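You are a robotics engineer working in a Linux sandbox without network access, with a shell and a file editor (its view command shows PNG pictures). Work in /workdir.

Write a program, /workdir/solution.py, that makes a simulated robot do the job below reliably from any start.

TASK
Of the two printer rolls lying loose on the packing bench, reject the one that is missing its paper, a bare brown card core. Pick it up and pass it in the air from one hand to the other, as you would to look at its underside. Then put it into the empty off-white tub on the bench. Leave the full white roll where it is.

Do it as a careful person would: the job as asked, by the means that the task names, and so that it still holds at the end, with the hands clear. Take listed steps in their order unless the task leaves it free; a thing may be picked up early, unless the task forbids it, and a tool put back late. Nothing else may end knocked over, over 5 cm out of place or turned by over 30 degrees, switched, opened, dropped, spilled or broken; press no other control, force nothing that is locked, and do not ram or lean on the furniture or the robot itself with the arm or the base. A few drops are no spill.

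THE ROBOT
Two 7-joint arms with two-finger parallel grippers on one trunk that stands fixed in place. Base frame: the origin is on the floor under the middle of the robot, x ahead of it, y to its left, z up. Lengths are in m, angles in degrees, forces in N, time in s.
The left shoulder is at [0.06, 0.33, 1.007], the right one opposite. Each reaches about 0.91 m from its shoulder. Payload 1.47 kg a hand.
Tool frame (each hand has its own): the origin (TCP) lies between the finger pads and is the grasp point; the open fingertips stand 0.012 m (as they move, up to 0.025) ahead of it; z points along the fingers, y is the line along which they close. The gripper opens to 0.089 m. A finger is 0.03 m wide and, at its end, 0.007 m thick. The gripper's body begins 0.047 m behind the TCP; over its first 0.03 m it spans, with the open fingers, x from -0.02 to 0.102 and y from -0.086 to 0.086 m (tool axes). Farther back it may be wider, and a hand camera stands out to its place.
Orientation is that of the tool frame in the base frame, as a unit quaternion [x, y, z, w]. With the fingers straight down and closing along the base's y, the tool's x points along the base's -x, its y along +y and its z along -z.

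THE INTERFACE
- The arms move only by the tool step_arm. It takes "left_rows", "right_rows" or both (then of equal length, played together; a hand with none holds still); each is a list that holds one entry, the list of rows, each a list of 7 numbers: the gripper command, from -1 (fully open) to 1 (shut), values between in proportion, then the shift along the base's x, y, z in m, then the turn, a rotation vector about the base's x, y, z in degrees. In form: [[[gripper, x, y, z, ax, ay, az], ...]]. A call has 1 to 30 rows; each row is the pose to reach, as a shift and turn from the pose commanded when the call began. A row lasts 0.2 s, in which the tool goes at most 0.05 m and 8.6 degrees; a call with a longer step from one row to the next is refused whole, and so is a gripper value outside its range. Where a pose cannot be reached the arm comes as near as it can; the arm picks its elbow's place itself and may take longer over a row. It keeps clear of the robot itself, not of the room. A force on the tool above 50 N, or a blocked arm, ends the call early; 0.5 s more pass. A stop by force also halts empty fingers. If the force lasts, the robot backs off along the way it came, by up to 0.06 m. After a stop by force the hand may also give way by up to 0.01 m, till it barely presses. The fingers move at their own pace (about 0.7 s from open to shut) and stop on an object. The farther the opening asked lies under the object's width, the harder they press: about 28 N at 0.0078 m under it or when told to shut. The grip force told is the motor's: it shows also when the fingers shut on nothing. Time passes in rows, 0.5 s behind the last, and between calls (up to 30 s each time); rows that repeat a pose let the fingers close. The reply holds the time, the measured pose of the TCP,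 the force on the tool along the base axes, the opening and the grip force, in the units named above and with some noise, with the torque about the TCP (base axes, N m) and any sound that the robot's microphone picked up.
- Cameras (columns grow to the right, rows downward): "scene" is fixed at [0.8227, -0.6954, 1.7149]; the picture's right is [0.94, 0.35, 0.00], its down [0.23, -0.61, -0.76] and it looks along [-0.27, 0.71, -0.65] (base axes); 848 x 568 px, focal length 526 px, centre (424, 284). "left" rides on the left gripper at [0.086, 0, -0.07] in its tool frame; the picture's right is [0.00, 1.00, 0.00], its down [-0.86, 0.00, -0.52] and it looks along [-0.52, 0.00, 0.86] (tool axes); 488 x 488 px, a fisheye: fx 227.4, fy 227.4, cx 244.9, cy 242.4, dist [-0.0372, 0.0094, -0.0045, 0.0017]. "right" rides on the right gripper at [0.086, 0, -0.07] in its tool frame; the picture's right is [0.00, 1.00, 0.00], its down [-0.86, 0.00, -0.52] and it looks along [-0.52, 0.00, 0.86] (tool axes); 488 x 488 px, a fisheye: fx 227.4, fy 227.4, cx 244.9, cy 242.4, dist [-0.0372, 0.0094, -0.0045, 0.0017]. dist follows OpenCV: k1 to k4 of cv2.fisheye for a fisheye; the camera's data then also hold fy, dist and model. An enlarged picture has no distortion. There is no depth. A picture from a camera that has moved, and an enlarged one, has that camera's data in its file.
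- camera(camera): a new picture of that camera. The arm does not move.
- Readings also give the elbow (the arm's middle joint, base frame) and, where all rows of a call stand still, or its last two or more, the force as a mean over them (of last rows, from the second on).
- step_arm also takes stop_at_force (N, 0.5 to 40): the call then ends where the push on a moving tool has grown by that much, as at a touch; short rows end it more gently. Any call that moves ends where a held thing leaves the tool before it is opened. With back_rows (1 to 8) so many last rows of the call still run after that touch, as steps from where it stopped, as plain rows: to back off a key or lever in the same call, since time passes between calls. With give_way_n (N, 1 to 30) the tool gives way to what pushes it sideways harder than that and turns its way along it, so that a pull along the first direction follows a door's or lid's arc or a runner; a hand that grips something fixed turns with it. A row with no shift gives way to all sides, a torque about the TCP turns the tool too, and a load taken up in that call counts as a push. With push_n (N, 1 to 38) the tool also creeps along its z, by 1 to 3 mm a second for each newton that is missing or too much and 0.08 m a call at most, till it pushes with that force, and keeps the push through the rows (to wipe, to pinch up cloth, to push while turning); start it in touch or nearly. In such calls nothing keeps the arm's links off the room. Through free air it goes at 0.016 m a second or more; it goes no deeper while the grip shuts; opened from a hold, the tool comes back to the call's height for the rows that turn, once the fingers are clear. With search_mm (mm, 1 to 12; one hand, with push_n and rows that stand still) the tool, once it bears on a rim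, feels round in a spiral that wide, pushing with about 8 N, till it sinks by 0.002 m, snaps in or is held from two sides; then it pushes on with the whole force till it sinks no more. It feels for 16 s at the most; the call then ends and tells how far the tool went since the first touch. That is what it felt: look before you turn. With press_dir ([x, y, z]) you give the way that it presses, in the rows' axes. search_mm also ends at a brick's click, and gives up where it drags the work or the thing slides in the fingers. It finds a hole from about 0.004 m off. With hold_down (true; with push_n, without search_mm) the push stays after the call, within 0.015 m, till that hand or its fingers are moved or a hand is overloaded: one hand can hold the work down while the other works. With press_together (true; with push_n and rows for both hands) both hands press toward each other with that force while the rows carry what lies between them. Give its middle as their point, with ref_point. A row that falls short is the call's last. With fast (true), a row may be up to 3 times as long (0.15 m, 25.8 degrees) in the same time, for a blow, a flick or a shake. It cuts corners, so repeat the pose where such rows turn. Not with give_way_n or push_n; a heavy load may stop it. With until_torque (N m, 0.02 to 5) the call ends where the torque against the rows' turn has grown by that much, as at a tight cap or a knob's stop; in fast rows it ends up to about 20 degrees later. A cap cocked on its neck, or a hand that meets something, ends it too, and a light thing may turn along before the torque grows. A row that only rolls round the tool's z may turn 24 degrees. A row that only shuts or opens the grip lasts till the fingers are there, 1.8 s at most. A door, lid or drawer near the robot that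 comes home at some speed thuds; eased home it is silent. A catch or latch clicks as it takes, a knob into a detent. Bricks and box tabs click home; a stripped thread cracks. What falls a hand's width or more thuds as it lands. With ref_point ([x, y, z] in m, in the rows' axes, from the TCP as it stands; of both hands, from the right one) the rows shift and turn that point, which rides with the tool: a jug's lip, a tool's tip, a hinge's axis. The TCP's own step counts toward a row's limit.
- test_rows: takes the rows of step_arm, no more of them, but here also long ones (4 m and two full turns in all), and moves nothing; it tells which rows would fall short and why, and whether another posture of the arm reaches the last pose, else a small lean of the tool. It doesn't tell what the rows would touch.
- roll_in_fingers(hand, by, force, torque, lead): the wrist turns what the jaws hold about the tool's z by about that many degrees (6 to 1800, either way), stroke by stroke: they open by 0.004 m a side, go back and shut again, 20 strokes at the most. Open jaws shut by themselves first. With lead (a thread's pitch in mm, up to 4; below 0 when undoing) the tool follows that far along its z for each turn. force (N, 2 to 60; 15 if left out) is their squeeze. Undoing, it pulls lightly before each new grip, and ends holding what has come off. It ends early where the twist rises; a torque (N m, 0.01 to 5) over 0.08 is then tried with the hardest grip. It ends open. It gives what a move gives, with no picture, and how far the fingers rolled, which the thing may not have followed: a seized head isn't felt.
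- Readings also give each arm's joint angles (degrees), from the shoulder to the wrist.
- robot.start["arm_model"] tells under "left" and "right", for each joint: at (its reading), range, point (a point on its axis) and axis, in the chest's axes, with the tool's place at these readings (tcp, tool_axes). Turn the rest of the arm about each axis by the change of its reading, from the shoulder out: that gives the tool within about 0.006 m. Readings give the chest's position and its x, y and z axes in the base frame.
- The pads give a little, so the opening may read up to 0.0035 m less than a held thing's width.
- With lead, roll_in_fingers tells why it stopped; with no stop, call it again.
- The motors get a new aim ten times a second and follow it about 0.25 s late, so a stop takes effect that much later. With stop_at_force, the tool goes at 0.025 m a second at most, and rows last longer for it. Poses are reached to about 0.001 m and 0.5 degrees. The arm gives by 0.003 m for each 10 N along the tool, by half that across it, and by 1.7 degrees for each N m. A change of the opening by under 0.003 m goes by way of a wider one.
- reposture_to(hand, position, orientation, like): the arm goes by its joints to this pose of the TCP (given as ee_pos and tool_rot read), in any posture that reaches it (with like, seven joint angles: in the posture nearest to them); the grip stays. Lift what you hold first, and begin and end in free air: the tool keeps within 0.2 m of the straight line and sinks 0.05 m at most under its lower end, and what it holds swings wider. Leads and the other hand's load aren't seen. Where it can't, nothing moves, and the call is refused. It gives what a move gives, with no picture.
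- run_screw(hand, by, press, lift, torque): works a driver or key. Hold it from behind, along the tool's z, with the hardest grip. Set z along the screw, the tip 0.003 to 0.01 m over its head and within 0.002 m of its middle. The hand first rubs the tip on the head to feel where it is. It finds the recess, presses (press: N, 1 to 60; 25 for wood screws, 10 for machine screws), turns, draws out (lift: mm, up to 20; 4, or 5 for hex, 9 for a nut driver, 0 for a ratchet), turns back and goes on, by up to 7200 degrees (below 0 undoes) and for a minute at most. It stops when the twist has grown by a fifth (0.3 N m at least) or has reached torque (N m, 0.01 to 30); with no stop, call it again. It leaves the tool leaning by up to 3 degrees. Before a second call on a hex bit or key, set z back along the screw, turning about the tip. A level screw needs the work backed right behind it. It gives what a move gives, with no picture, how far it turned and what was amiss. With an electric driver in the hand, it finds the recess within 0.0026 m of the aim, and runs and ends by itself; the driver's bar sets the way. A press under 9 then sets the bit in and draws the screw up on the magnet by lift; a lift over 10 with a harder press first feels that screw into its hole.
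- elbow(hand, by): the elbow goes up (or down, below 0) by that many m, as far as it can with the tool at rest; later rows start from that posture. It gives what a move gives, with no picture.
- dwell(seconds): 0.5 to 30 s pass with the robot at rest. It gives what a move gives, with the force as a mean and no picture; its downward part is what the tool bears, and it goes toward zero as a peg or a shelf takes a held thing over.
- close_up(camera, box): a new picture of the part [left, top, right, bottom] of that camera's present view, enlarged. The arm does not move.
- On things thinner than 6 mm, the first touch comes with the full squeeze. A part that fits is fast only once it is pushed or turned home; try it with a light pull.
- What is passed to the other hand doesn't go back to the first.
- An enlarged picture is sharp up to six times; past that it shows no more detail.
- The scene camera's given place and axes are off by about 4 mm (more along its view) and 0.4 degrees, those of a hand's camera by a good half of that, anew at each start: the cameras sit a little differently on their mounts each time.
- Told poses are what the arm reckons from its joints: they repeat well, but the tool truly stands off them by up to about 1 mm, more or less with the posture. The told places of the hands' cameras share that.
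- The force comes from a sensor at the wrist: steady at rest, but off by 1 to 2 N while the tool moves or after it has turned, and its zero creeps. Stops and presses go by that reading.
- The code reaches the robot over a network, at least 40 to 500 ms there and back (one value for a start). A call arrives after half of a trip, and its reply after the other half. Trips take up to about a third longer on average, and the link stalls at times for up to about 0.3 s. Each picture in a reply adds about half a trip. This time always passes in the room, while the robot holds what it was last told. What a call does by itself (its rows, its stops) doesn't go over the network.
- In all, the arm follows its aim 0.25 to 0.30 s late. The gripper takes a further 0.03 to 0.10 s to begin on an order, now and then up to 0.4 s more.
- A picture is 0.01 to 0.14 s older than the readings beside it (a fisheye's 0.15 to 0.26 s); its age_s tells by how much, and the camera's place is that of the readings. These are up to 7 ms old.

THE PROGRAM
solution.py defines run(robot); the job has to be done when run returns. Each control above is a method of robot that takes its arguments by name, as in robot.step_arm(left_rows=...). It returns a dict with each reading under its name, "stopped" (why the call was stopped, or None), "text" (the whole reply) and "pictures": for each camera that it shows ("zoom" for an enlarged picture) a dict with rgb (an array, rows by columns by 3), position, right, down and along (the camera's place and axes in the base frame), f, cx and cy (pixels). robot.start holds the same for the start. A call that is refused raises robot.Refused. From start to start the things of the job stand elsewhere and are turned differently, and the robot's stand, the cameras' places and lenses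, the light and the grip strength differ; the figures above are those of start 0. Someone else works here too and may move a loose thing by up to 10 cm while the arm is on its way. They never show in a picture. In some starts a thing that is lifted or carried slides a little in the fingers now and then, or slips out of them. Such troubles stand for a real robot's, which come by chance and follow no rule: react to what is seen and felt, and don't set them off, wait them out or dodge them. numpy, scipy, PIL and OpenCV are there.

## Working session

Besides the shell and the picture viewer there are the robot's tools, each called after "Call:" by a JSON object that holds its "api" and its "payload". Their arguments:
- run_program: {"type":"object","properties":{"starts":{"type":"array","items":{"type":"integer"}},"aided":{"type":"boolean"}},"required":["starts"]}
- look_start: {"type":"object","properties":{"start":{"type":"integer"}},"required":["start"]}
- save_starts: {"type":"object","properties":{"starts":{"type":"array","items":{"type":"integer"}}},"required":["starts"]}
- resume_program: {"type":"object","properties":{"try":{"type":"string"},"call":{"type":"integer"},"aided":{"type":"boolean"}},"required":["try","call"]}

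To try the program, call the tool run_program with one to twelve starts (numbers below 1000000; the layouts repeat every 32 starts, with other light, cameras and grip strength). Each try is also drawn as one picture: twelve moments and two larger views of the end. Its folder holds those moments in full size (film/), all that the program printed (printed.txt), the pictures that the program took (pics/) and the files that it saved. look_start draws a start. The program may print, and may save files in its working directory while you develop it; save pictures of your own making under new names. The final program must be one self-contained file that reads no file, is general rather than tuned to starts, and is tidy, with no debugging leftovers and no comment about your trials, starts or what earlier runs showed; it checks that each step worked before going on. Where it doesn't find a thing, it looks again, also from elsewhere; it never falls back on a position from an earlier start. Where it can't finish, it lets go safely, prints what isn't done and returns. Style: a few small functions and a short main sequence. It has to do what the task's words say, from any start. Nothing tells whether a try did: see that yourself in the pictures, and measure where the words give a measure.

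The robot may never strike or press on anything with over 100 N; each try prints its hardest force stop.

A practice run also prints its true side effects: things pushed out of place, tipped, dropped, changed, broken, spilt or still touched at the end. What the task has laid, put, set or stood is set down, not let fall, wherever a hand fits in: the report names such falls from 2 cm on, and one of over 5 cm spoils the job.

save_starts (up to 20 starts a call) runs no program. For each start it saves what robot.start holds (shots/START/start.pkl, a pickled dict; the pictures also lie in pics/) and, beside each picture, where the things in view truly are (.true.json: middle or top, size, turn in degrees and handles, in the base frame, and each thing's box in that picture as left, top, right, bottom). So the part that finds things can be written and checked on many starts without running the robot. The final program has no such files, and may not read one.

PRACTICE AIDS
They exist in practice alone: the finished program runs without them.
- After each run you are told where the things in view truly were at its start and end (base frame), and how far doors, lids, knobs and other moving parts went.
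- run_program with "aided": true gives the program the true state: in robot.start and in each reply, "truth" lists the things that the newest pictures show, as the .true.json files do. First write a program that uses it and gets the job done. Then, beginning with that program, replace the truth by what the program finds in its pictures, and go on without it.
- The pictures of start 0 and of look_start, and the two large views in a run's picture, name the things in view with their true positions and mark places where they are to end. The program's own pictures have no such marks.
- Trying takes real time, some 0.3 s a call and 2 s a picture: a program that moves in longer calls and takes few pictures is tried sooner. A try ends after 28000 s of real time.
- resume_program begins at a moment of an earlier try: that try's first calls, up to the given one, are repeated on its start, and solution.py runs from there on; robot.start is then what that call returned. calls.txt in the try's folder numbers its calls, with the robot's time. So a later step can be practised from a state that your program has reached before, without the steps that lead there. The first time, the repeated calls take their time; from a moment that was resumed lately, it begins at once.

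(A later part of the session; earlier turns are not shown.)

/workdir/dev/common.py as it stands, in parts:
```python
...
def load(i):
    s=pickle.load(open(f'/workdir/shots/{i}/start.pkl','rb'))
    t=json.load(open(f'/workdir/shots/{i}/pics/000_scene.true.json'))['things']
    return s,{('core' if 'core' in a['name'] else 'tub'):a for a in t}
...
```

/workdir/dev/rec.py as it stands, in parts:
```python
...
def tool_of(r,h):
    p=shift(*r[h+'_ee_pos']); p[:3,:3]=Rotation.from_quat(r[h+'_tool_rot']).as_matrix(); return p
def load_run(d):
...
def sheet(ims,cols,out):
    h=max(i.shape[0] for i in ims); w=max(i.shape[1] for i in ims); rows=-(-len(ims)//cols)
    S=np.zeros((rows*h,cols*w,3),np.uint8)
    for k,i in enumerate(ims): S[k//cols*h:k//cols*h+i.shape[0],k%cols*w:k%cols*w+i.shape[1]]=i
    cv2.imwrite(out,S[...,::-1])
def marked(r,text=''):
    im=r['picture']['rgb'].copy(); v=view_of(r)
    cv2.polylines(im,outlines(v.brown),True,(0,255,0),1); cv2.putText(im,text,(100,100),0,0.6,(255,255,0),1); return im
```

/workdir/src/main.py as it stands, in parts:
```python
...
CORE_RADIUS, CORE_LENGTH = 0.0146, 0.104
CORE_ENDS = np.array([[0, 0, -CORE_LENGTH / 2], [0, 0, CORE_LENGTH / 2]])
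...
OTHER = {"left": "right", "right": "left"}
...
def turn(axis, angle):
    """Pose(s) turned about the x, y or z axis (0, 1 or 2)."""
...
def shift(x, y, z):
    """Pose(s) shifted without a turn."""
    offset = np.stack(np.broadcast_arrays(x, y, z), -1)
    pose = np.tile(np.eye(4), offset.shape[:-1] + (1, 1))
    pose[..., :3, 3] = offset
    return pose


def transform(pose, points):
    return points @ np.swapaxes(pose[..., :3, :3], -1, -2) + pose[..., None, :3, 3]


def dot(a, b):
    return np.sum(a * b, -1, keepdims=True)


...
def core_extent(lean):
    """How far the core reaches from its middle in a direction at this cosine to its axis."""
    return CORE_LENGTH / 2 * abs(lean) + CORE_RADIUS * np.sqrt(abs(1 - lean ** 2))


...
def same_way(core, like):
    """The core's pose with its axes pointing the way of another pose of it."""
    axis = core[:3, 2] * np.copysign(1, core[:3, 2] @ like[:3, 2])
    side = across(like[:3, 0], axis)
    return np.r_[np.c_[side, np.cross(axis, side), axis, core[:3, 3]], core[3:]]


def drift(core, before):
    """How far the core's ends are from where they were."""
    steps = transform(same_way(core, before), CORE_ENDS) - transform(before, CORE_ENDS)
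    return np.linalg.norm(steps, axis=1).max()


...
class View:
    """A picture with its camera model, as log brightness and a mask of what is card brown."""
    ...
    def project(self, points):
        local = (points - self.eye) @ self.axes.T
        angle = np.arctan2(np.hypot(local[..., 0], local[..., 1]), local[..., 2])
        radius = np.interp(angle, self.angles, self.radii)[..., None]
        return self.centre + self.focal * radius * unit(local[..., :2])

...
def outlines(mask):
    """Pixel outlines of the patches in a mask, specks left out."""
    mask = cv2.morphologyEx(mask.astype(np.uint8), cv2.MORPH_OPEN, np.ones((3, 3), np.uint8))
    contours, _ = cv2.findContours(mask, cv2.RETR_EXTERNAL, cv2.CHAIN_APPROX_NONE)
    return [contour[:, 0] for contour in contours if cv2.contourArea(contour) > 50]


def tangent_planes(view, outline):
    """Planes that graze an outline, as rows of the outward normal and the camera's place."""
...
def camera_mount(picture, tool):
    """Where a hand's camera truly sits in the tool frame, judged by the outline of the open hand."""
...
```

View /workdir/dev/lu256018.png

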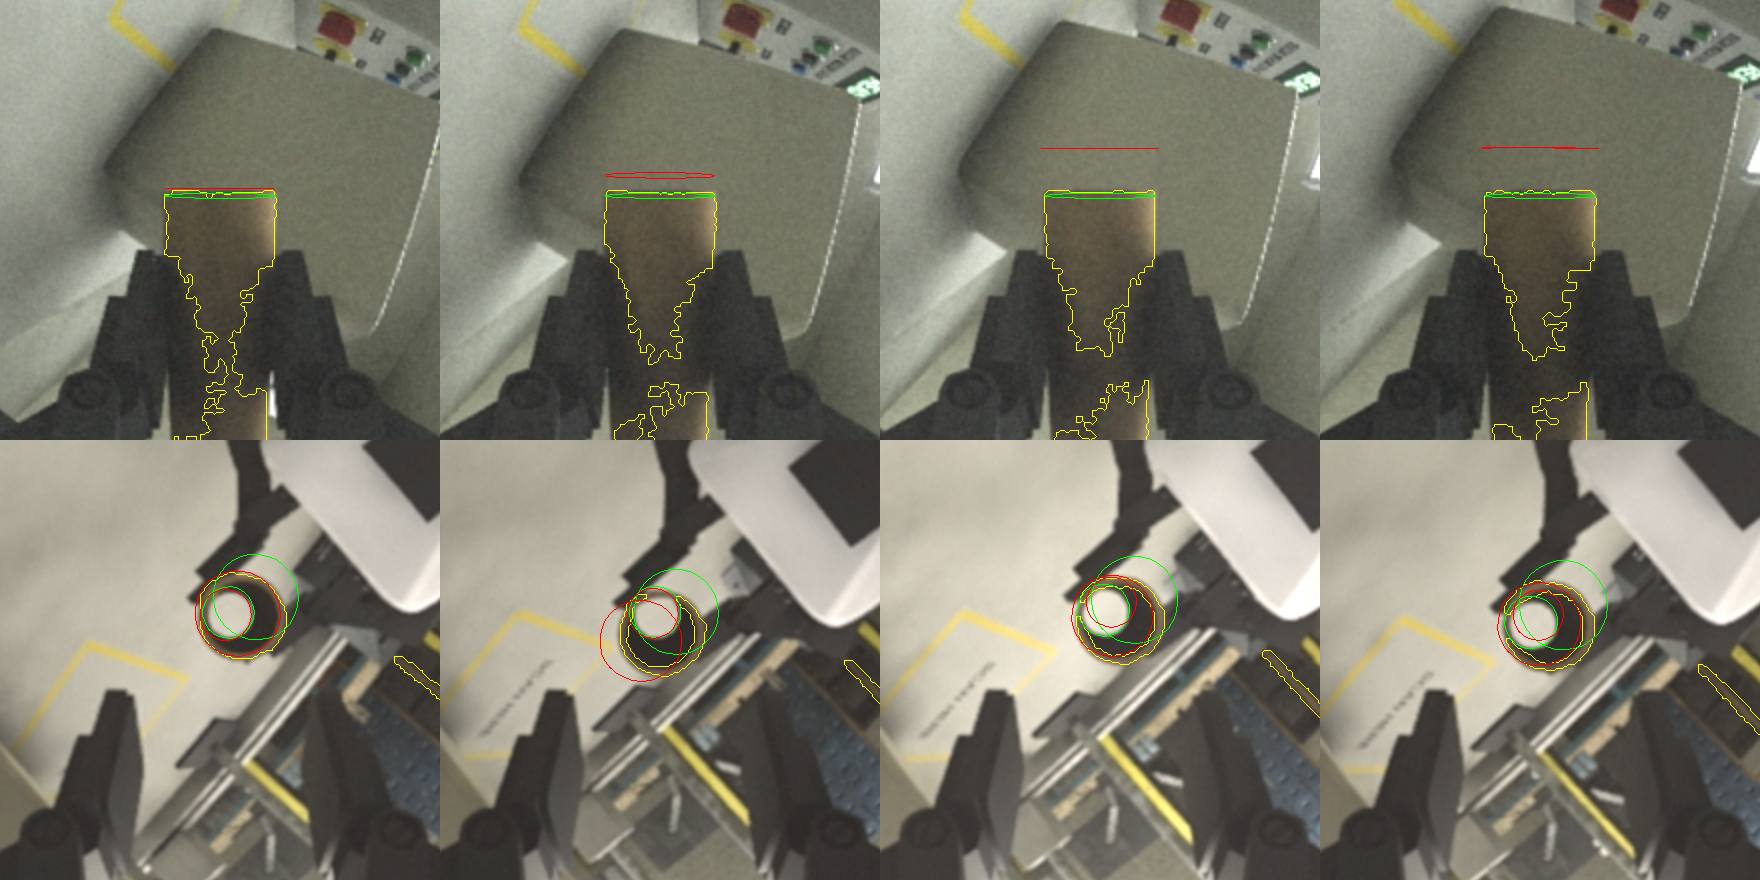

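```bash
cd /workdir && grep -l "held2.pkl\|held.pkl" dev/*.py; for f in $(grep -l "held2.pkl" dev/*.py); do echo "== $f"; cat $f; done; nproc; ls -la dev/*.pkl; ls runs/*/rec.pkl | wc -l
```

```text
dev/t19.py
dev/t20.py
dev/t21.py
dev/t22.py
dev/t23.py
== dev/t20.py
exec(open('/workdir/dev/rec.py').read())
S=pickle.load(open('dev/held.pkl','rb'))
def true_load(s):
    t=s['truth']; y,ti=np.radians([t['yaw'],t['tilt']]); best=None
    h=(t['foot_top_z'][1]-t['foot_top_z'][0])/2
    c=np.linalg.inv(s['tool'])@np.r_[t['centre'],1]
    for a in np.radians(np.arange(0,180,0.25)):
        ax=s['tool'][:3,:3]@[np.sin(a),0,np.cos(a)]
        e=abs(core_extent(ax[2])-h)*20+abs(ax[0]*np.sin(y)-ax[1]*np.cos(y))+0.03*(1-abs(np.dot([np.sin(a),0,np.cos(a)],s['load'][:3,2])))
        if best is None or e<best[0]: best=(e,a)
    return same_way(shift(c[0],0,c[2])@turn(1,best[1]),s['load']),best[0]
out=[]
for s in S:
    L,e=true_load(s); s['true']=L; s['e']=e
    s['V']=[]
    for p,t,m in s['views']:
        v=View(p,t,m); spine=transform(s['tool']@L,np.linspace(*CORE_ENDS,25)); px=v.project(spine).tolist()
        parts=[o for o in outlines(v.brown) if any(cv2.pointPolygonTest(o,q,True)>-8 for q in px)]
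        if parts: s['V'].append(tangent_planes(v,np.concatenate(parts)))
    del s['views']
pickle.dump(S,open('dev/held2.pkl','wb'))
for s in S:
    if s['kind']=='right1' and s['run'][5:8] in('015','016'):
        P=s['V'][0]; c=s['tool']@s['true']; lean=P[:,:3]@c[:3,2]; sight=c[:3,3]-P[:,3:]
        over=dot(P[:,:3],sight)[:,0]+core_extent(lean); db=(np.sign(lean)*(sight@c[:3,2])<-CORE_LENGTH/2)&(abs(lean)>0.08)
        print(s['run'],s['t'],'e%.2f'%s['e'],np.rint(1000*s['true'][[0,2],3]),int(np.degrees(np.arctan2(s['true'][0,2],s['true'][2,2]))),'near',db.sum(),np.round(1000*np.percentile(over[db],[10,50,90]),1) if db.any() else '','far',np.round(1000*np.percentile(over[~db],[10,50,90]),1))
== dev/t21.py
exec(open('/workdir/dev/rec.py').read())
S=[s for s in pickle.load(open('dev/held2.pkl','rb')) if s['V']]
def fit(planes,tool,load,pull,bw,dil,fs=0.001):
    pose_of=lambda n: tool@shift(n[0],0,n[1])@turn(1,n[2])@load
    def over(n,w):
        c=pose_of(n); lean=planes[:,:3]@c[:3,2]; sight=c[:3,3]-planes[:,3:]
        o=dot(planes[:,:3],sight)[:,0]+core_extent(lean)+dil
        db=(np.sign(lean)*(sight@c[:3,2])<-CORE_LENGTH/2)&(abs(lean)>0.08)
        return np.where(db&(o>0),w*o,o)
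    b=least_squares(lambda n:np.r_[over(n,bw),n*pull],np.zeros(3),loss='soft_l1',f_scale=fs,x_scale='jac').x
    return np.linalg.inv(tool)@pose_of(b),abs(over(b,1)).mean()
V=[((.3,.3,.02),.1,0),((1,1,.04),.1,0),((3,3,.1),.1,0),((.3,.3,.02),.1,.0008),((1,1,.04),.1,.0008),((3,3,.1),.1,.0008),((1,1,.04),.03,.0008),((3,3,.1),.03,.0008),((3,3,.04),.03,.0008),((6,6,.1),.03,.0008)]
for pull,bw,dil in V:
    o='%-28s'%str((pull,bw,dil))
    for kind in ('left1','left2','right1'):
        o+=' |'+kind
        for amp in (0,1):
            rng=np.random.default_rng(1); E=[]
            for s in S:
                if s['kind']!=kind: continue
                d,a=amp*rng.uniform(-.015,.015),amp*rng.uniform(-.3,.3)
                L=shift(0,0,.012)@turn(1,a)@shift(0,0,-.012)@s['true']@shift(0,0,d)
                r,m=fit(np.concatenate(s['V']),s['tool'],L,np.array(pull),bw,dil)
                if m>0.006: r=L
                E.append(1000*drift(r,s['true']))
            o+=' %s'%np.rint(np.percentile(E,[50,90,100])).astype(int)
    print(o,flush=True)
== dev/t22.py
exec(open('/workdir/dev/rec.py').read())
S=[s for s in pickle.load(open('dev/held2.pkl','rb')) if s['V']]
def fit(planes,tool,load,pull,bw,dil,starts):
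    pose_of=lambda n: tool@shift(n[0],0,n[1])@turn(1,n[2])@load
    def over(n,w):
        c=pose_of(n); axis=c[:3,2]; N=planes[:,:3]; lean=N@axis; sight=c[:3,3]-planes[:,3:]
        o=dot(N,sight)[:,0]+core_extent(lean)+dil
        near=(np.sign(lean)*(sight@axis)<-CORE_LENGTH/2)
        front=across(-sight,axis)
        lit=np.arccos(CORE_RADIUS/np.maximum(-dot(sight,front)[:,0],CORE_RADIUS))
        hid=near*CORE_RADIUS*np.sqrt(abs(1-lean**2))*(1-np.cos(lack(lit,angle_between(across(N,axis),front))))
        return o-(1-w)*np.clip(o,0,hid)
    b=min((least_squares(lambda n:np.r_[over(n,bw),n*pull],(0,0,a),loss='soft_l1',f_scale=.001,x_scale='jac') for a in starts),key=lambda r:r.cost).x
    return np.linalg.inv(tool)@pose_of(b),abs(over(b,bw)).mean()
one,three=(0,),(-.3,0,.3)
V=[((.3,.3,.02),.1,0,one),((1,1,.04),.1,0,one),((1,1,.04),.1,0,three),((1,1,.04),.1,0.0006,one),((1,1,.04),.1,0.0006,three),((1,1,.04),.03,0.0006,three),((2,2,.04),.03,0.0006,three),((2,2,.04),.03,0,three)]
for pull,bw,dil,st in V:
    o='%-34s'%str((pull,bw,dil,len(st)))
    for kind in ('left1','left2','right1'):
        o+=' |'+kind
        for amp in (0,1):
            rng=np.random.default_rng(1); E=[]
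            for s in S:
                if s['kind']!=kind: continue
                d,a=amp*rng.uniform(-.015,.015),amp*rng.uniform(-.3,.3)
                L=shift(0,0,.012)@turn(1,a)@shift(0,0,-.012)@s['true']@shift(0,0,d)
                r,m=fit(np.concatenate(s['V']),s['tool'],L,np.array(pull),bw,dil,st)
                if m>0.006: r=L
                E.append(1000*drift(r,s['true']))
            o+=' %s'%np.rint(np.percentile(E,[50,90,100])).astype(int)
    print(o,flush=True)
== dev/t23.py
exec(open('/workdir/dev/rec.py').read())
S=[s for s in pickle.load(open('dev/held2.pkl','rb')) if s['V']]
def fit(planes,tool,load,pull,bw,dil,fs=0.001):
    pose_of=lambda n: tool@shift(n[0],0,n[1])@turn(1,n[2])@load
    def over(n,w):
        c=pose_of(n); lean=planes[:,:3]@c[:3,2]; sight=c[:3,3]-planes[:,3:]
        o=dot(planes[:,:3],sight)[:,0]+core_extent(lean)+dil
        db=(np.sign(lean)*(sight@c[:3,2])<-CORE_LENGTH/2)&(abs(lean)>0.08)
        return np.where(db&(o>0),w*o,o)
    b=min((least_squares(lambda n:np.r_[over(n,bw),n*pull],(0,0,a),loss='soft_l1',f_scale=fs,x_scale='jac') for a in (-.3,0,.3)),key=lambda r:r.cost).x
    return np.linalg.inv(tool)@pose_of(b),abs(over(b,1)).mean()
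V=[((.3,.3,.02),.1,0),((1,1,.04),.1,0),((2,2,.04),.1,0),((1.5,1.5,.06),.1,0),((2,2,.08),.1,0)]
for pull,bw,dil in V:
    o='%-28s'%str((pull,bw,dil))
    for kind in ('left1','left2','right1'):
        o+=' |'+kind
        for amp in (0,1):
            rng=np.random.default_rng(1); E=[]
            for s in S:
                if s['kind']!=kind: continue
                d,a=amp*rng.uniform(-.015,.015),amp*rng.uniform(-.3,.3)
                L=shift(0,0,.012)@turn(1,a)@shift(0,0,-.012)@s['true']@shift(0,0,d)
                r,m=fit(np.concatenate(s['V']),s['tool'],L,np.array(pull),bw,dil)
                if m>0.006: r=L
                E.append(1000*drift(r,s['true']))
            o+=' %s'%np.rint(np.percentile(E,[50,90,100])).astype(int)
    print(o,flush=True)
2
-rw-r--r-- 1 agent agent 133793001 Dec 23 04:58 dev/held.pkl
-rw-r--r-- 1 agent agent    481016 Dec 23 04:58 dev/held2.pkl
-rw-r--r-- 1 agent agent    107683 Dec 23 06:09 dev/tubs.pkl
-rw-r--r-- 1 agent agent     10696 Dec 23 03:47 dev/worlds.pkl
97
```

```bash
cd /workdir && cat dev/rec.py dev/t19.py; python3 - <<'E'
import pickle,collections
S=pickle.load(open('/workdir/dev/held2.pkl','rb'))
print(collections.Counter(s['kind'] for s in S), sorted({s['run'][5:8] for s in S}))
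E
for i in 017 018 019 020 021 022; do python3 - <<E
import pickle,glob
fs=sorted(glob.glob('/workdir/runs/${i}_*/rec.pkl'))
if fs:
    r=pickle.load(open(fs[0],'rb')); print('$i',len(fs),bool(r['rec'][0]['truth']))
E
done
```

```text
import pickle,glob,sys,os
sys.path.insert(0,'/workdir/dev')
DBG={}
exec(open('/workdir/src/main.py').read())
np.set_printoptions(precision=2,suppress=True,linewidth=250)
def tool_of(r,h):
    p=shift(*r[h+'_ee_pos']); p[:3,:3]=Rotation.from_quat(r[h+'_tool_rot']).as_matrix(); return p
def load_run(d):
    R=pickle.load(open(d+'/rec.pkl','rb')); s=R['start']
    mount={h:camera_mount(s['pictures'][h],tool_of(s,h)) for h in OTHER}
    for r in R['rec']:
        r['picture']['rgb']=cv2.imdecode(r['picture']['rgb'],1); c=r['camera']
        r['T']={t['name']:t for t in r['truth'] or []}
        if c in OTHER:
            r['tool']=tool_of(r['readings'],c); r['mount']=mount[c]; r['gap']=r['readings'][c+'_finger_gap']; r['holds']=r['readings'][c+'_finger_force']>3
    return R['rec']
def view_of(r): return View(r['picture'],r.get('tool'),r.get('mount'))
def sheet(ims,cols,out):
    h=max(i.shape[0] for i in ims); w=max(i.shape[1] for i in ims); rows=-(-len(ims)//cols)
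    S=np.zeros((rows*h,cols*w,3),np.uint8)
    for k,i in enumerate(ims): S[k//cols*h:k//cols*h+i.shape[0],k%cols*w:k%cols*w+i.shape[1]]=i
    cv2.imwrite(out,S[...,::-1])
def marked(r,text=''):
    im=r['picture']['rgb'].copy(); v=view_of(r)
    cv2.polylines(im,outlines(v.brown),True,(0,255,0),1); cv2.putText(im,text,(100,100),0,0.6,(255,255,0),1); return im
exec(open('/workdir/dev/rec.py').read())
S=[]
for d in sorted(glob.glob('runs/01[2356]_*')):
    try: R=load_run(d)
    except Exception as x: print(d,x); continue
    for k,r in enumerate(R):
        if 'check' in r and 'spent card core' in r['T']:
            _,n,tool,load=r['check']; t=r['T']['spent card core']
            rs=R[k-n+1:k+1]
            if r['camera']=='scene': rs=[R[k-1]]
            S.append(dict(run=d,t=r['t'],views=[(q['picture'],q['tool'],q['mount']) for q in rs],tool=tool,load=load,truth=t,kind=rs[0]['camera']+str(n)))
pickle.dump(S,open('dev/held.pkl','wb'))
import collections; print(collections.Counter(s['kind'] for s in S)); print(S[0]['truth'])
Counter({'left1': 52, 'right1': 47, 'left2': 44}) ['012', '013', '015', '016']
017 8 True
021 8 True
022 6 True
```

```bash
cd /workdir && cat > dev/t32.py <<'E'
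exec(open('/workdir/dev/rec.py').read())
import json
def true_load(s):
    t=s['truth']; y,ti=np.radians([t['yaw'],t['tilt']]); best=None
    h=(t['foot_top_z'][1]-t['foot_top_z'][0])/2
    c=np.linalg.inv(s['tool'])@np.r_[t['centre'],1]
    for a in np.radians(np.arange(0,180,0.25)):
        ax=s['tool'][:3,:3]@[np.sin(a),0,np.cos(a)]
        e=abs(core_extent(ax[2])-h)*20+abs(ax[0]*np.sin(y)-ax[1]*np.cos(y))+0.03*(1-abs(np.dot([np.sin(a),0,np.cos(a)],s['load'][:3,2])))
        if best is None or e<best[0]: best=(e,a)
    return same_way(shift(c[0],0,c[2])@turn(1,best[1]),s['load']),best[0]
def slim(p,t,m):
    out=[]
    for thr in (0.055,0.11):
        v=View(p,t,m)
        rgb=np.log(cv2.GaussianBlur(p["rgb"].astype(np.float32),(0,0),0.8)+3); colour=-np.diff(rgb)
        colour-=np.median(colour[v.light>=np.percentile(v.light,70)],0); red,yellow=colour[...,0],colour[...,1]
        O=outlines((red-0.15*yellow>thr)&(yellow>0.4*red))
        d={k:x for k,x in v.__dict__.items() if k not in('light','brown')}; d['O']=O; out.append(d)
    return out
S=[]
for d in sorted(glob.glob('runs/01[23567]_*')+glob.glob('runs/02[12]_*')):
    try: R=load_run(d)
    except Exception as x: print(d,x); continue
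    for k,r in enumerate(R):
        if 'check' in r and 'spent card core' in r['T']:
            _,n,tool,load=r['check']; t=r['T']['spent card core']
            rs=R[k-n+1:k+1]
            if r['camera']=='scene': rs=[R[k-1]]
            s=dict(run=d,t=r['t'],views=[slim(q['picture'],q['tool'],q['mount']) for q in rs],tool=tool,load=load,truth=t,kind=rs[0]['camera']+str(n))
            s['true'],s['e']=true_load(s); S.append(s)
def pic(f):
    p=json.load(open(f[:-4]+'.json')); p={k:(np.array(v) if isinstance(v,list) else v) for k,v in p.items()}
    p['rgb']=cv2.imread(f)[...,::-1].copy(); return p
def cam(p):
    T=np.eye(4); T[:3,:3]=Rotation.from_matrix(np.array([p['right'],p['down'],p['along']]).T).as_matrix(); T[:3,3]=p['position']; return T
st=pickle.load(open('shots/256018/start.pkl','rb'))
mount={h:camera_mount(st['pictures'][h],tool_of(st,h)) for h in OTHER}
c2t={h:np.linalg.inv(cam(st['pictures'][h]))@tool_of(st,h) for h in OTHER}
L=shift(-0.0195,0,0.0126)@turn(1,np.arctan2(-0.8732,-0.4873))
for a in (27,33,39,45):
    V=[];T=[]
    for k,h in ((a,'left'),(a+1,'right')):
        p=pic(f'runs/024_start256018/pics/{k:03d}_{h}.png'); t=cam(p)@c2t[h]; V.append(slim(p,t,mount[h])); T.append(t)
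    S.append(dict(run='x256018',t=a,views=V,tool=T[0],load=L,true=L,kind='x18',e=0))
pickle.dump(S,open('dev/held3.pkl','wb'))
import collections; print(collections.Counter(s['kind'] for s in S))
E
time python3 dev/t32.py
cat > dev/t33.py <<'E'
exec(open('/workdir/dev/rec.py').read())
S=pickle.load(open('dev/held3.pkl','rb'))
def mk(d):
    v=View.__new__(View); v.__dict__.update(d); return v
def planes_of(s,q,L,hide):
    P=np.empty((0,6)); c=s['tool']@L; spine=transform(c,np.linspace(*CORE_ENDS,25))
    for d in s['views']:
        v=mk(d[q]); px=v.project(spine).tolist()
        parts=[o for o in v.O if any(cv2.pointPolygonTest(o,x,True)>-8 for x in px)]
        if parts:
            p=tangent_planes(v,np.concatenate(parts))
            if hide:
                lean=p[:,:3]@c[:3,2]
                end=c[:3,3]+np.clip(lean/hide,-1,1)[:,None]*c[:3,2]*CORE_LENGTH/2
                p=p[(end-v.eye)@v.palm<0]
            P=np.r_[P,p]
    return P
def fit(planes,tool,load,pull,bw,loss,fs,mode):
    pose_of=lambda n: tool@shift(n[0],0,n[1])@turn(1,n[2])@load
    def over(n,w):
        c=pose_of(n); axis=c[:3,2]; lean=planes[:,:3]@axis; sight=c[:3,3]-planes[:,3:]
        o=dot(planes[:,:3],sight)[:,0]+core_extent(lean)
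        db=(np.sign(lean)*(sight@axis)<-CORE_LENGTH/2-mode)&(abs(lean)>0.08)
        return np.where(db&(o>0),w*o,o)
    b=min((least_squares(lambda n:np.r_[over(n,bw),n*pull],(0,0,a),loss=loss,f_scale=fs,x_scale='jac',ftol=1e-5,xtol=1e-5) for a in (-.3,0,.3)),key=lambda r:r.cost).x
    return np.linalg.inv(tool)@pose_of(b),abs(over(b,1)).mean()
def test(pull,bw,loss,fs,mode,hide):
    for q in (0,1):
        o='%-52s'%str((pull,bw,loss,fs,mode,hide)) if q==0 else ' '*52
        for kind in ('left1','left2','right1','x18'):
            o+=' |'+kind
            for amp in (0,1):
                rng=np.random.default_rng(1); E=[]
                for s in S:
                    if s['kind']!=kind: continue
                    d,a=amp*rng.uniform(-.015,.015),amp*rng.uniform(-.3,.3)
                    L=shift(0,0,.012)@turn(1,a)@shift(0,0,-.012)@s['true']@shift(0,0,d)
                    P=planes_of(s,q,L,hide)
                    r,m=fit(P,s['tool'],L,np.array(pull),bw,loss,fs,mode) if len(P)>=20 else (L,0)
                    if m>0.006: r=L
                    E.append(1000*drift(r,s['true']))
                o+=' %-11s'%np.rint(np.percentile(E,[50,90,100])).astype(int)
        print(o,flush=True)
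if __name__=='__main__':
    for v in eval(sys.argv[1]): test(*v)
E
export OMP_NUM_THREADS=1
(time python3 dev/t33.py "[((1.5,1.5,.06),.1,'soft_l1',.001,0,0),((1.5,1.5,.06),.1,'soft_l1',.001,0.01,0),((1.5,1.5,.06),.1,'soft_l1',.001,0.01,0.05)]") > /tmp/a.txt 2>&1 &
python3 dev/t33.py "[((1.5,1.5,.06),.1,'cauchy',.001,0,0),((1.5,1.5,.06),.1,'cauchy',.001,0.01,0),((1.5,1.5,.06),.1,'cauchy',.002,0.01,0.05)]" > /tmp/b.txt 2>&1; wait; cat /tmp/a.txt /tmp/b.txt
```

```text
Counter({'right1': 103, 'left2': 77, 'left1': 74, 'x18': 4})
((1.5, 1.5, 0.06), 0.1, 'soft_l1', 0.001, 0, 0)      |left1 [ 3  6 14]  [ 6 16 26]  |left2 [ 2  7 10]  [ 2  8 15]  |right1 [ 2 33 40]  [ 8 24 38]  |x18 [9 9 9]     [ 9 11 12] 
                                                     |left1 [ 0 83 94]  [ 14  81 103] |left2 [ 0  0 26]  [14 21 31]  |right1 [ 0  3 36]  [15 26 35]  |x18 [0 0 0]     [15 21 22] 
((1.5, 1.5, 0.06), 0.1, 'soft_l1', 0.001, 0.01, 0)   |left1 [ 3  6 14]  [ 6 16 26]  |left2 [ 2  7 10]  [ 2  8 15]  |right1 [ 2 33 40]  [ 8 24 38]  |x18 [ 9 10 10]  [12 15 16] 
                                                     |left1 [ 0 85 96]  [ 14  81 103] |left2 [ 0  0 26]  [14 21 31]  |right1 [ 0  3 36]  [15 26 35]  |x18 [0 0 0]     [15 21 22] 
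((1.5, 1.5, 0.06), 0.1, 'soft_l1', 0.001, 0.01, 0.05) |left1 [3 6 9]     [ 8 19 26]  |left2 [ 2  7 10]  [ 2  8 15]  |right1 [ 2 33 40]  [ 8 24 38]  |x18 [ 9 10 10]  [10 15 16] 
                                                     |left1 [ 0  8 90]  [ 13  23 100] |left2 [ 0  0 26]  [14 21 39]  |right1 [ 0  3 36]  [15 26 35]  |x18 [0 0 0]     [15 21 22] 

real	0m46.835s
user	0m46.212s
sys	0m0.052s
((1.5, 1.5, 0.06), 0.1, 'cauchy', 0.001, 0, 0)       |left1 [ 3  6 13]  [ 6 16 82]  |left2 [ 2  8 18]  [ 4  9 21]  |right1 [ 2 39 43]  [ 8 26 51]  |x18 [8 9 9]     [ 8 10 10] 
                                                     |left1 [  0  79 100] [14 77 91]  |left2 [ 0  0 79]  [14 22 75]  |right1 [ 0  8 36]  [15 25 36]  |x18 [0 0 0]     [15 21 22] 
((1.5, 1.5, 0.06), 0.1, 'cauchy', 0.001, 0.01, 0)    |left1 [ 3  6 13]  [ 6 16 82]  |left2 [ 2  8 18]  [ 3  9 21]  |right1 [ 2 39 43]  [ 8 26 51]  |x18 [ 8 10 10]  [ 8 10 10] 
                                                     |left1 [  1  77 100] [15 77 91]  |left2 [ 0  0 79]  [14 22 75]  |right1 [ 0  8 36]  [15 25 36]  |x18 [0 0 0]     [15 21 22] 
((1.5, 1.5, 0.06), 0.1, 'cauchy', 0.002, 0.01, 0.05) |left1 [ 3  6 10]  [ 9 19 37]  |left2 [ 2  8 12]  [ 3  8 16]  |right1 [ 2 39 44]  [ 8 24 42]  |x18 [ 9 10 10]  [10 14 16] 
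                                                     |left1 [ 0 10 94]  [14 25 95]  |left2 [ 0  0 28]  [14 21 90]  |right1 [ 0  5 37]  [15 26 35]  |x18 [0 0 0]     [15 21 22] 
real	1m0.227s
user	0m59.065s
sys	0m1.144s
```

```bash
cd /workdir && cat > dev/t34.py <<'E'
__name__='x'
exec(open('/workdir/dev/t33.py').read())
def d(L): return np.rint(np.r_[1000*L[[0,2],3],np.degrees(np.arctan2(L[0,2],L[2,2]))]).astype(int)
for s in S:
    P=planes_of(s,0,s['true'],0)
    if len(P)<20: print(s['run'],s['kind'],'few',len(P)); continue
    r,m=fit(P,s['tool'],s['true'],np.array((1.5,1.5,.06)),.1,'soft_l1',.001,0)
    e=drift(r,s['true'])
    if e>0.0075: print(s['run'],s['t'],s['kind'],'err %.0f'%(e*1000),'e %.3f'%s['e'],'m %.4f'%m,'true',d(s['true']),'fit',d(r),'belief',d(s['load']),len(P))
E
python3 dev/t34.py
```

```text
runs/012_start18 95.3 right1 err 9 e 0.002 m 0.0004 true [-10  49 -24] fit [ -6  45 -19] belief [-11  49 -17] 48
runs/012_start18 100.7 right1 err 9 e 0.001 m 0.0005 true [-11  48 -24] fit [ -6  45 -18] belief [-11  49 -17] 48
runs/012_start19 72.8 right1 err 9 e 0.007 m 0.0003 true [-12  50 -24] fit [ -7  45 -19] belief [-11  48 -17] 48
runs/012_start22 50.0 left2 err 8 e 0.081 m 0.0007 true [ -21   10 -104] fit [-22  10 -96] belief [-22  11 -95] 88
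runs/012_start34 54.1 left2 err 8 e 0.050 m 0.0012 true [ -23   11 -104] fit [-23  11 -96] belief [-22  11 -96] 81
runs/012_start5 81.4 right1 err 12 e 0.036 m 0.0012 true [-10  49 -23] fit [ -5  45 -16] belief [-10  48 -14] 48
runs/012_start7 71.5 right1 err 14 e 0.039 m 0.0004 true [-10  49 -27] fit [ -3  45 -18] belief [-10  49 -15] 48
runs/013_start38 97.8 left2 err 9 e 0.055 m 0.0004 true [-21  14 -96] fit [-22  13 -87] belief [-22  14 -87] 96
runs/013_start41 117.5 right1 err 9 e 0.001 m 0.0004 true [ -9  50 -21] fit [ -5  46 -16] belief [-10  49 -15] 48
runs/015_start48 54.1 left2 err 10 e 0.111 m 0.0010 true [ -22    9 -105] fit [-21   7 -96] belief [-22  11 -95] 76
runs/015_start49 50.1 left2 err 8 e 0.032 m 0.0005 true [-22  12 -97] fit [-24  14 -92] belief [-22  12 -90] 96
runs/016_start2 57.2 left2 err 8 e 0.038 m 0.0008 true [ -20   10 -104] fit [ -23   14 -100] belief [-21   9 -95] 83
runs/016_start3 40.7 left1 err 9 e 0.004 m 0.0017 true [-24  11 -98] fit [-22  14 -91] belief [ -21    5 -107] 29
runs/016_start4 56.8 left2 err 8 e 0.021 m 0.0005 true [-23  12 -98] fit [-25  16 -93] belief [-19   8 -93] 87
runs/016_start5 110.3 right1 err 10 e 0.021 m 0.0005 true [-15  48 -29] fit [-11  44 -23] belief [-24  50 -32] 48
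runs/017_start0 left1 few 0
runs/017_start12 51.6 left1 err 14 e 0.003 m 0.0023 true [ -19    9 -116] fit [ -17   14 -105] belief [ -25    0 -124] 38
runs/021_start3011 81.4 right1 err 10 e 0.003 m 0.0028 true [-19  45 -18] fit [-23  42 -24] belief [-20  45 -31] 48
runs/021_start70013 85.0 right1 err 11 e 0.017 m 0.0005 true [ -9  49 -23] fit [ -4  44 -16] belief [-10  49 -14] 48
runs/022_start24 61.0 left2 err 8 e 0.072 m 0.0003 true [-22  12 -86] fit [-20   9 -91] belief [-15  10 -93] 48
runs/022_start29 94.6 right1 err 12 e 0.032 m 0.0003 true [-14  49 -30] fit [ -9  43 -23] belief [-22  46 -31] 48
runs/022_start29 103.6 right1 err 32 e 0.023 m 0.0021 true [-20  50 -37] fit [  1  25 -37] belief [-13  47 -21] 48
runs/022_start29 118.4 right1 err 32 e 0.022 m 0.0021 true [-19  49 -38] fit [  0  24 -37] belief [-13  47 -21] 48
runs/022_start29 138.3 right1 err 33 e 0.014 m 0.0021 true [-19  49 -38] fit [  1  23 -38] belief [-13  47 -21] 48
runs/022_start29 144.9 right1 err 30 e 0.018 m 0.0020 true [-19  50 -38] fit [ -2  25 -39] belief [-13  47 -21] 48
runs/022_start29 161.9 right1 err 36 e 0.017 m 0.0022 true [-23  50 -38] fit [  1  22 -38] belief [-13  47 -21] 48
runs/022_start29 169.8 right1 err 35 e 0.029 m 0.0022 true [-22  50 -37] fit [  1  23 -37] belief [-13  47 -21] 48
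runs/022_start29 175.6 right1 err 35 e 0.005 m 0.0023 true [-23  50 -39] fit [  0  22 -39] belief [-13  47 -21] 48
runs/022_start29 181.7 right1 err 36 e 0.023 m 0.0022 true [-23  50 -38] fit [  0  23 -38] belief [-13  47 -21] 48
runs/022_start29 190.6 right1 err 37 e 0.016 m 0.0022 true [-22  50 -38] fit [  2  22 -38] belief [-13  47 -21] 48
runs/022_start29 198.9 right1 err 40 e 0.010 m 0.0024 true [-23  50 -40] fit [  2  19 -40] belief [-13  47 -21] 48
runs/022_start29 206.0 right1 err 38 e 0.002 m 0.0023 true [-23  50 -40] fit [  0  20 -40] belief [-13  47 -21] 48
runs/022_start29 213.5 right1 err 33 e 0.002 m 0.0024 true [-22  50 -34] fit [  1  26 -34] belief [-13  47 -21] 48
runs/022_start29 222.8 right1 err 36 e 0.023 m 0.0022 true [-23  50 -38] fit [  0  23 -38] belief [-13  47 -21] 48
runs/022_start29 238.8 right1 err 35 e 0.017 m 0.0022 true [-22  50 -38] fit [  0  23 -37] belief [-13  47 -21] 48
runs/022_start5 112.3 right1 err 13 e 0.010 m 0.0005 true [ -8  48 -30] fit [ -2  43 -21] belief [-20  51 -27] 48
runs/022_start5 121.8 right1 err 8 e 0.024 m 0.0005 true [ -8  48 -24] fit [ -5  45 -19] belief [-11  51 -16] 48
x256018 33 x18 err 9 e 0.000 m 0.0021 true [ -20   13 -119] fit [ -18   18 -115] belief [ -20   13 -119] 46
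x256018 39 x18 err 9 e 0.000 m 0.0022 true [ -20   13 -119] fit [ -19   20 -117] belief [ -20   13 -119] 48
x256018 45 x18 err 8 e 0.000 m 0.0022 true [ -20   13 -119] fit [ -18   16 -113] belief [ -20   13 -119] 41
```

```bash
cd /workdir && cat runs/022_start29/printed.txt | cut -c1-200; tail -40 runs/022_start29/solution.py; cut -c1-150 runs/022_start29/log.txt | sed -n 1,45p; cat > dev/t35.py <<'E'
exec(open('/workdir/dev/rec.py').read())
R=load_run('runs/022_start29')
ims=[marked(r,str(r['t'])) for r in R if r['camera']=='right' and r['t']>80][:8:2]
R=load_run('runs/022_start5')
ims+=[marked(r,str(r['t'])) for r in R if r['camera']=='right' and r['t']>100][:8:2]
sheet(ims,4,'dev/a.png')
E
python3 dev/t35.py
```

```text
FAKE slide left 0.009 0.25
FAKE slide right 0.003 -0.19
Setback: the tub or the core does not stay in one place.
Setback: the tub or the core does not stay in one place.
Setback: the tub or the core does not stay in one place.
Setback: the tub or the core does not stay in one place.
Done: the core was passed from hand to hand and is in the tub.
t 267 cpu 119
        r = f(*a, **k); after(r, *a); return r
    globals()[name] = g
SC = []
hook('refine', lambda r, *a: SC.append(r[1]))
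hook('fit_core', lambda r, *a: DBG.update(misfit=r[1]))
def _tub(r, bench, *views):
    LOG('tub%d' % len(views), tub=r, s=SC[-len(views):])
hook('find_tub', _tub)
hook('find_roll', lambda r, *a: LOG('roll', roll=r, s=SC[-1]))
hook('find_core', lambda r, *a: LOG('core', core=r))
def _held(r, views, tool, load):
    REC[-1]['check'] = ('?', len(views), tool, load)
    LOG('held%d' % len(views), core=None if r is None else tool @ r, slid=None if r is None else drift(r, load), misfit=DBG['misfit'])
hook('find_held_core', _held)
hook('plan_lowering', lambda r, bench, load: LOG('lower', gap=lowest(r[1] @ load) - TUB_FLOOR))
hook('core_is_in_tub', lambda r, *a: LOG('peek', ok=int(r)))
_run = run
def run(robot):
    t0 = time.process_time()
    try: _run(Spy(robot))
    finally:
        for r in REC: r['picture'] = {a: (cv2.imencode('.png', b)[1] if a == 'rgb' else b) for a, b in r['picture'].items()}
        pickle.dump(dict(start={a: b for a, b in robot.start.items()}, rec=REC), open('rec.pkl', 'wb'))
        print('t %.0f cpu %.0f' % (CLOCK[0], time.process_time() - t0))

# ---- dev only: falsify what the program believes, as if the core had been moved or had slid
_rng = np.random.default_rng()
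_grip = Arms.grip
def grip(self, hand, core):
    _grip(self, hand, core)
    d, a = _rng.uniform(-0.012, 0.012), _rng.uniform(-0.3, 0.3)
    self.load = shift(0, 0, 0.012) @ turn(1, a) @ shift(0, 0, -0.012) @ self.load @ shift(0, 0, d)
    print('FAKE slide', hand, '%.3f %.2f' % (d, a))
Arms.grip = grip

_ft = find_tub; _m = []
def find_tub(bench, scene, near=None):
    r = _ft(bench, scene, near) if near else _ft(bench, scene)
    if near: _m.append(1)
    return None if near and len(_m) == 2 else r
 19.4 tub2: tub err[-1, -2, 0] s=[0.6  0.76]
 19.4 roll: roll err[-3, -2, 5] s=0.704
 19.4 core: core err[-2, 2, 0, 0]
 30.4 core: core err[-2, 0, 0, 1]
 37.4 tub1: tub err[-1, -2, 0] s=[0.6]
 37.4 held1: core err[-1, 1, 1, 0] slid=0.018 misfit=0.001
 56.9 tub1: tub err[-1, -2, 0] s=[0.63]
 56.9 held2: core err[-2, 0, 0, -1] slid=0.002 misfit=0.001
 77.1 tub1: tub err[-1, -2, 0] s=[0.64]
 77.1 lower: gap=0.026
 87.1 tub2: tub err[0, 1, 0] s=[0.49 0.56]
 94.6 tub2: tub err[-1, -2, 0] s=[0.6  0.76]
 94.6 held1: core err[0, 0, 2, 1] slid=0.018 misfit=0.001
 94.6 lower: gap=0.048
103.6 tub2: tub err[-2, 5, 0] s=[0.53 0.52]
103.6 held1: core err[0, 0, 7, 0] slid=0.003 misfit=0.001
103.6 lower: gap=0.048
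110.5 tub2: tub err[1, -1, 0] s=[0.56 0.76]
110.5 held1: core err[1, 1, 6, -1] slid=0.003 misfit=0.001
110.5 lower: gap=0.049
118.4 tub2: tub err[-2, 6, 0] s=[0.52 0.52]
118.4 held1: core err[-1, 0, 6, 0] slid=0.004 misfit=0.001
118.4 tub1: tub err[1, -1, 0] s=[0.52]
118.4 lower: gap=0.04
129.7 tub2: tub err[0, 2, 0] s=[0.58 0.7 ]
129.7 held1: core err[0, 5, 3, -3] slid=0.004 misfit=0.003
129.7 lower: gap=0.049
138.3 tub2: tub err[2, -2, 0] s=[0.54 0.55]
138.3 held1: core err[-1, -1, 5, 0] slid=0.003 misfit=0.001
138.3 lower: gap=0.05
144.9 tub2: tub err[-2, 6, 0] s=[0.52 0.52]
144.9 held1: core err[-1, -1, 6, 0] slid=0.004 misfit=0.001
144.9 lower: gap=0.036
151.9 tub2: tub err[0, 0, 0] s=[0.56 0.69]
151.9 held1: core err[1, 1, 7, 2] slid=0.006 misfit=0.001
151.9 tub1: tub err[0, 0, 0] s=[0.57]
151.9 lower: gap=0.049
161.9 tub2: tub err[1, -4, 1] s=[0.53 0.52]
161.9 held1: core err[-1, 0, 8, 0] slid=0.005 misfit=0.0
161.9 lower: gap=0.049
169.8 tub2: tub err[-3, 4, 0] s=[0.53 0.52]
169.8 held1: core err[-1, 0, 7, 0] slid=0.005 misfit=0.0
169.8 lower: gap=0.049
175.6 tub2: tub err[1, -1, 0] s=[0.52 0.53]
175.6 held1: core err[-1, 0, 8, 0] slid=0.006 misfit=0.001
```

View /workdir/dev/a.png

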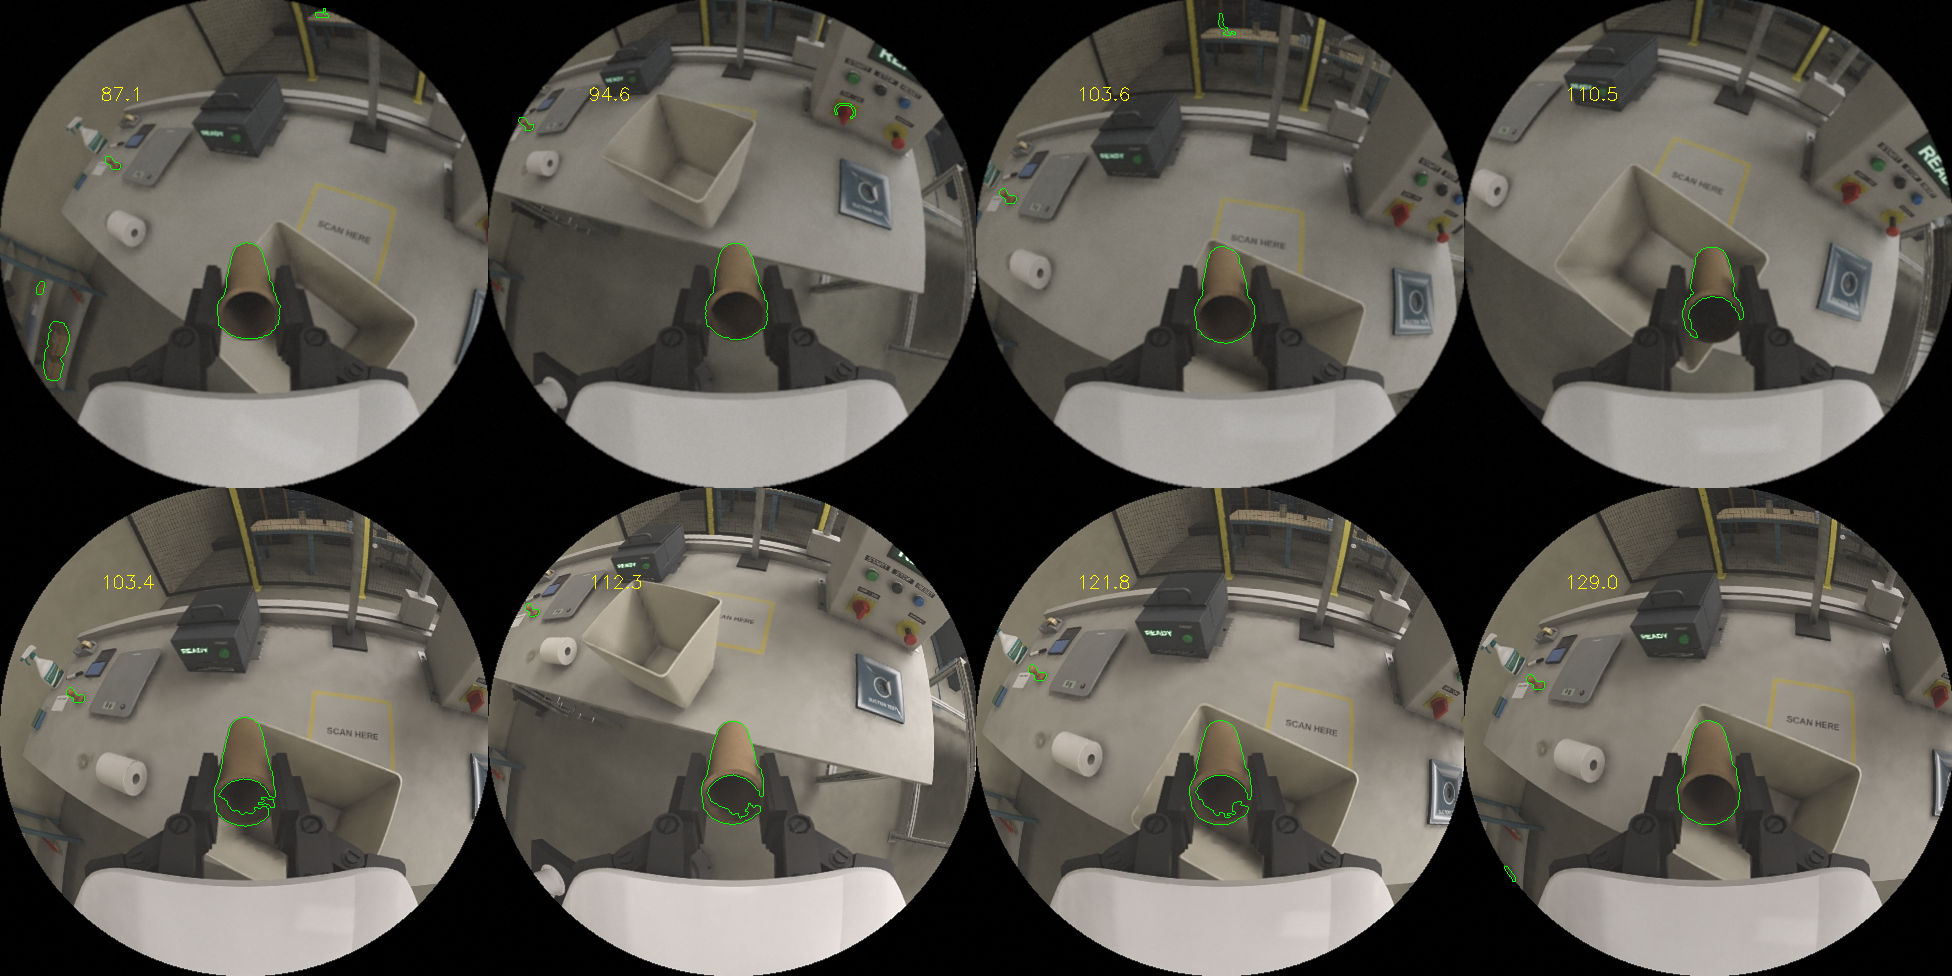

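```bash
cd /workdir && cat > dev/t36.py <<'E'
__name__='x'
exec(open('/workdir/dev/t33.py').read())
S=[s for s in S if not (s['run'].endswith('022_start29') and s['kind']=='right1')]
def planes_of(s,q,L,how):
    P=np.empty((0,6)); c=s['tool']@L; spine=np.linspace(*CORE_ENDS,25)
    if how=='helix':
        a=np.arange(25)*2.4; spine=spine+0.5*CORE_RADIUS*np.c_[np.cos(a),np.sin(a),0*a]
    spine=transform(c,spine); s['used']=0
    for d in s['views']:
        v=mk(d[q]); px=v.project(spine).tolist()
        parts=[o for o in v.O if any(cv2.pointPolygonTest(cv2.convexHull(o) if how=='hull' else o,x,True)>(-18 if how=='wide' else -8) for x in px)]
        if parts: P=np.r_[P,tangent_planes(v,np.concatenate(parts))]; s['used']+=1
    return P
for how in sys.argv[1:]:
    o='%-8s'%how
    for kind in ('left1','left2','right1','x18'):
        o+=' |'+kind
        for amp in (0,1):
            rng=np.random.default_rng(1); E=[]; lost=bad=0
            for s in S:
                if s['kind']!=kind: continue
                d,a=amp*rng.uniform(-.015,.015),amp*rng.uniform(-.3,.3)
                L=shift(0,0,.012)@turn(1,a)@shift(0,0,-.012)@s['true']@shift(0,0,d)
                P=planes_of(s,0,L,how); lost+=s['used']<len(s['views'])
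                r,m=fit(P,s['tool'],L,np.array((1.5,1.5,.06)),.1,'soft_l1',.001,0) if len(P)>=20 else (L,0)
                if m>0.006: r=L; bad+=1
                E.append(1000*drift(r,s['true']))
            o+=' %-10s l%d b%d'%(np.rint(np.percentile(E,[50,90,100])).astype(int),lost,bad)
    print(o,flush=True)
E
export OMP_NUM_THREADS=1
python3 dev/t36.py spine hull > /tmp/a.txt 2>&1 & python3 dev/t36.py helix wide > /tmp/b.txt 2>&1; wait; cat /tmp/a.txt /tmp/b.txt
```

```text
spine    |left1 [ 3  6 14] l1 b0 [ 6 16 26] l0 b2 |left2 [ 2  7 10] l6 b0 [ 2  8 15] l3 b0 |right1 [ 2  9 14] l0 b2 [ 7 18 27] l4 b1 |x18 [9 9 9]    l3 b0 [ 9 11 12] l2 b0
hull     |left1 [ 3  6 14] l0 b0 [ 6 16 26] l0 b2 |left2 [ 2  7 10] l1 b0 [ 2  8 11] l0 b0 |right1 [ 2  9 14] l0 b2 [ 7 15 24] l0 b1 |x18 [6 7 7]    l0 b0 [ 8 11 13] l0 b0
helix    |left1 [ 3  6 14] l0 b0 [ 6 16 26] l0 b2 |left2 [ 2  7 10] l0 b0 [ 2  8 11] l0 b0 |right1 [ 2  9 14] l0 b2 [ 7 15 24] l0 b1 |x18 [6 7 7]    l0 b0 [ 8 11 13] l0 b0
wide     |left1 [ 3  6 14] l0 b0 [ 6 16 26] l0 b2 |left2 [ 2  7 10] l0 b1 [ 2  8 18] l0 b1 |right1 [ 2  9 14] l0 b2 [ 7 15 24] l0 b1 |x18 [6 7 7]    l0 b0 [ 8 11 13] l0 b0
```

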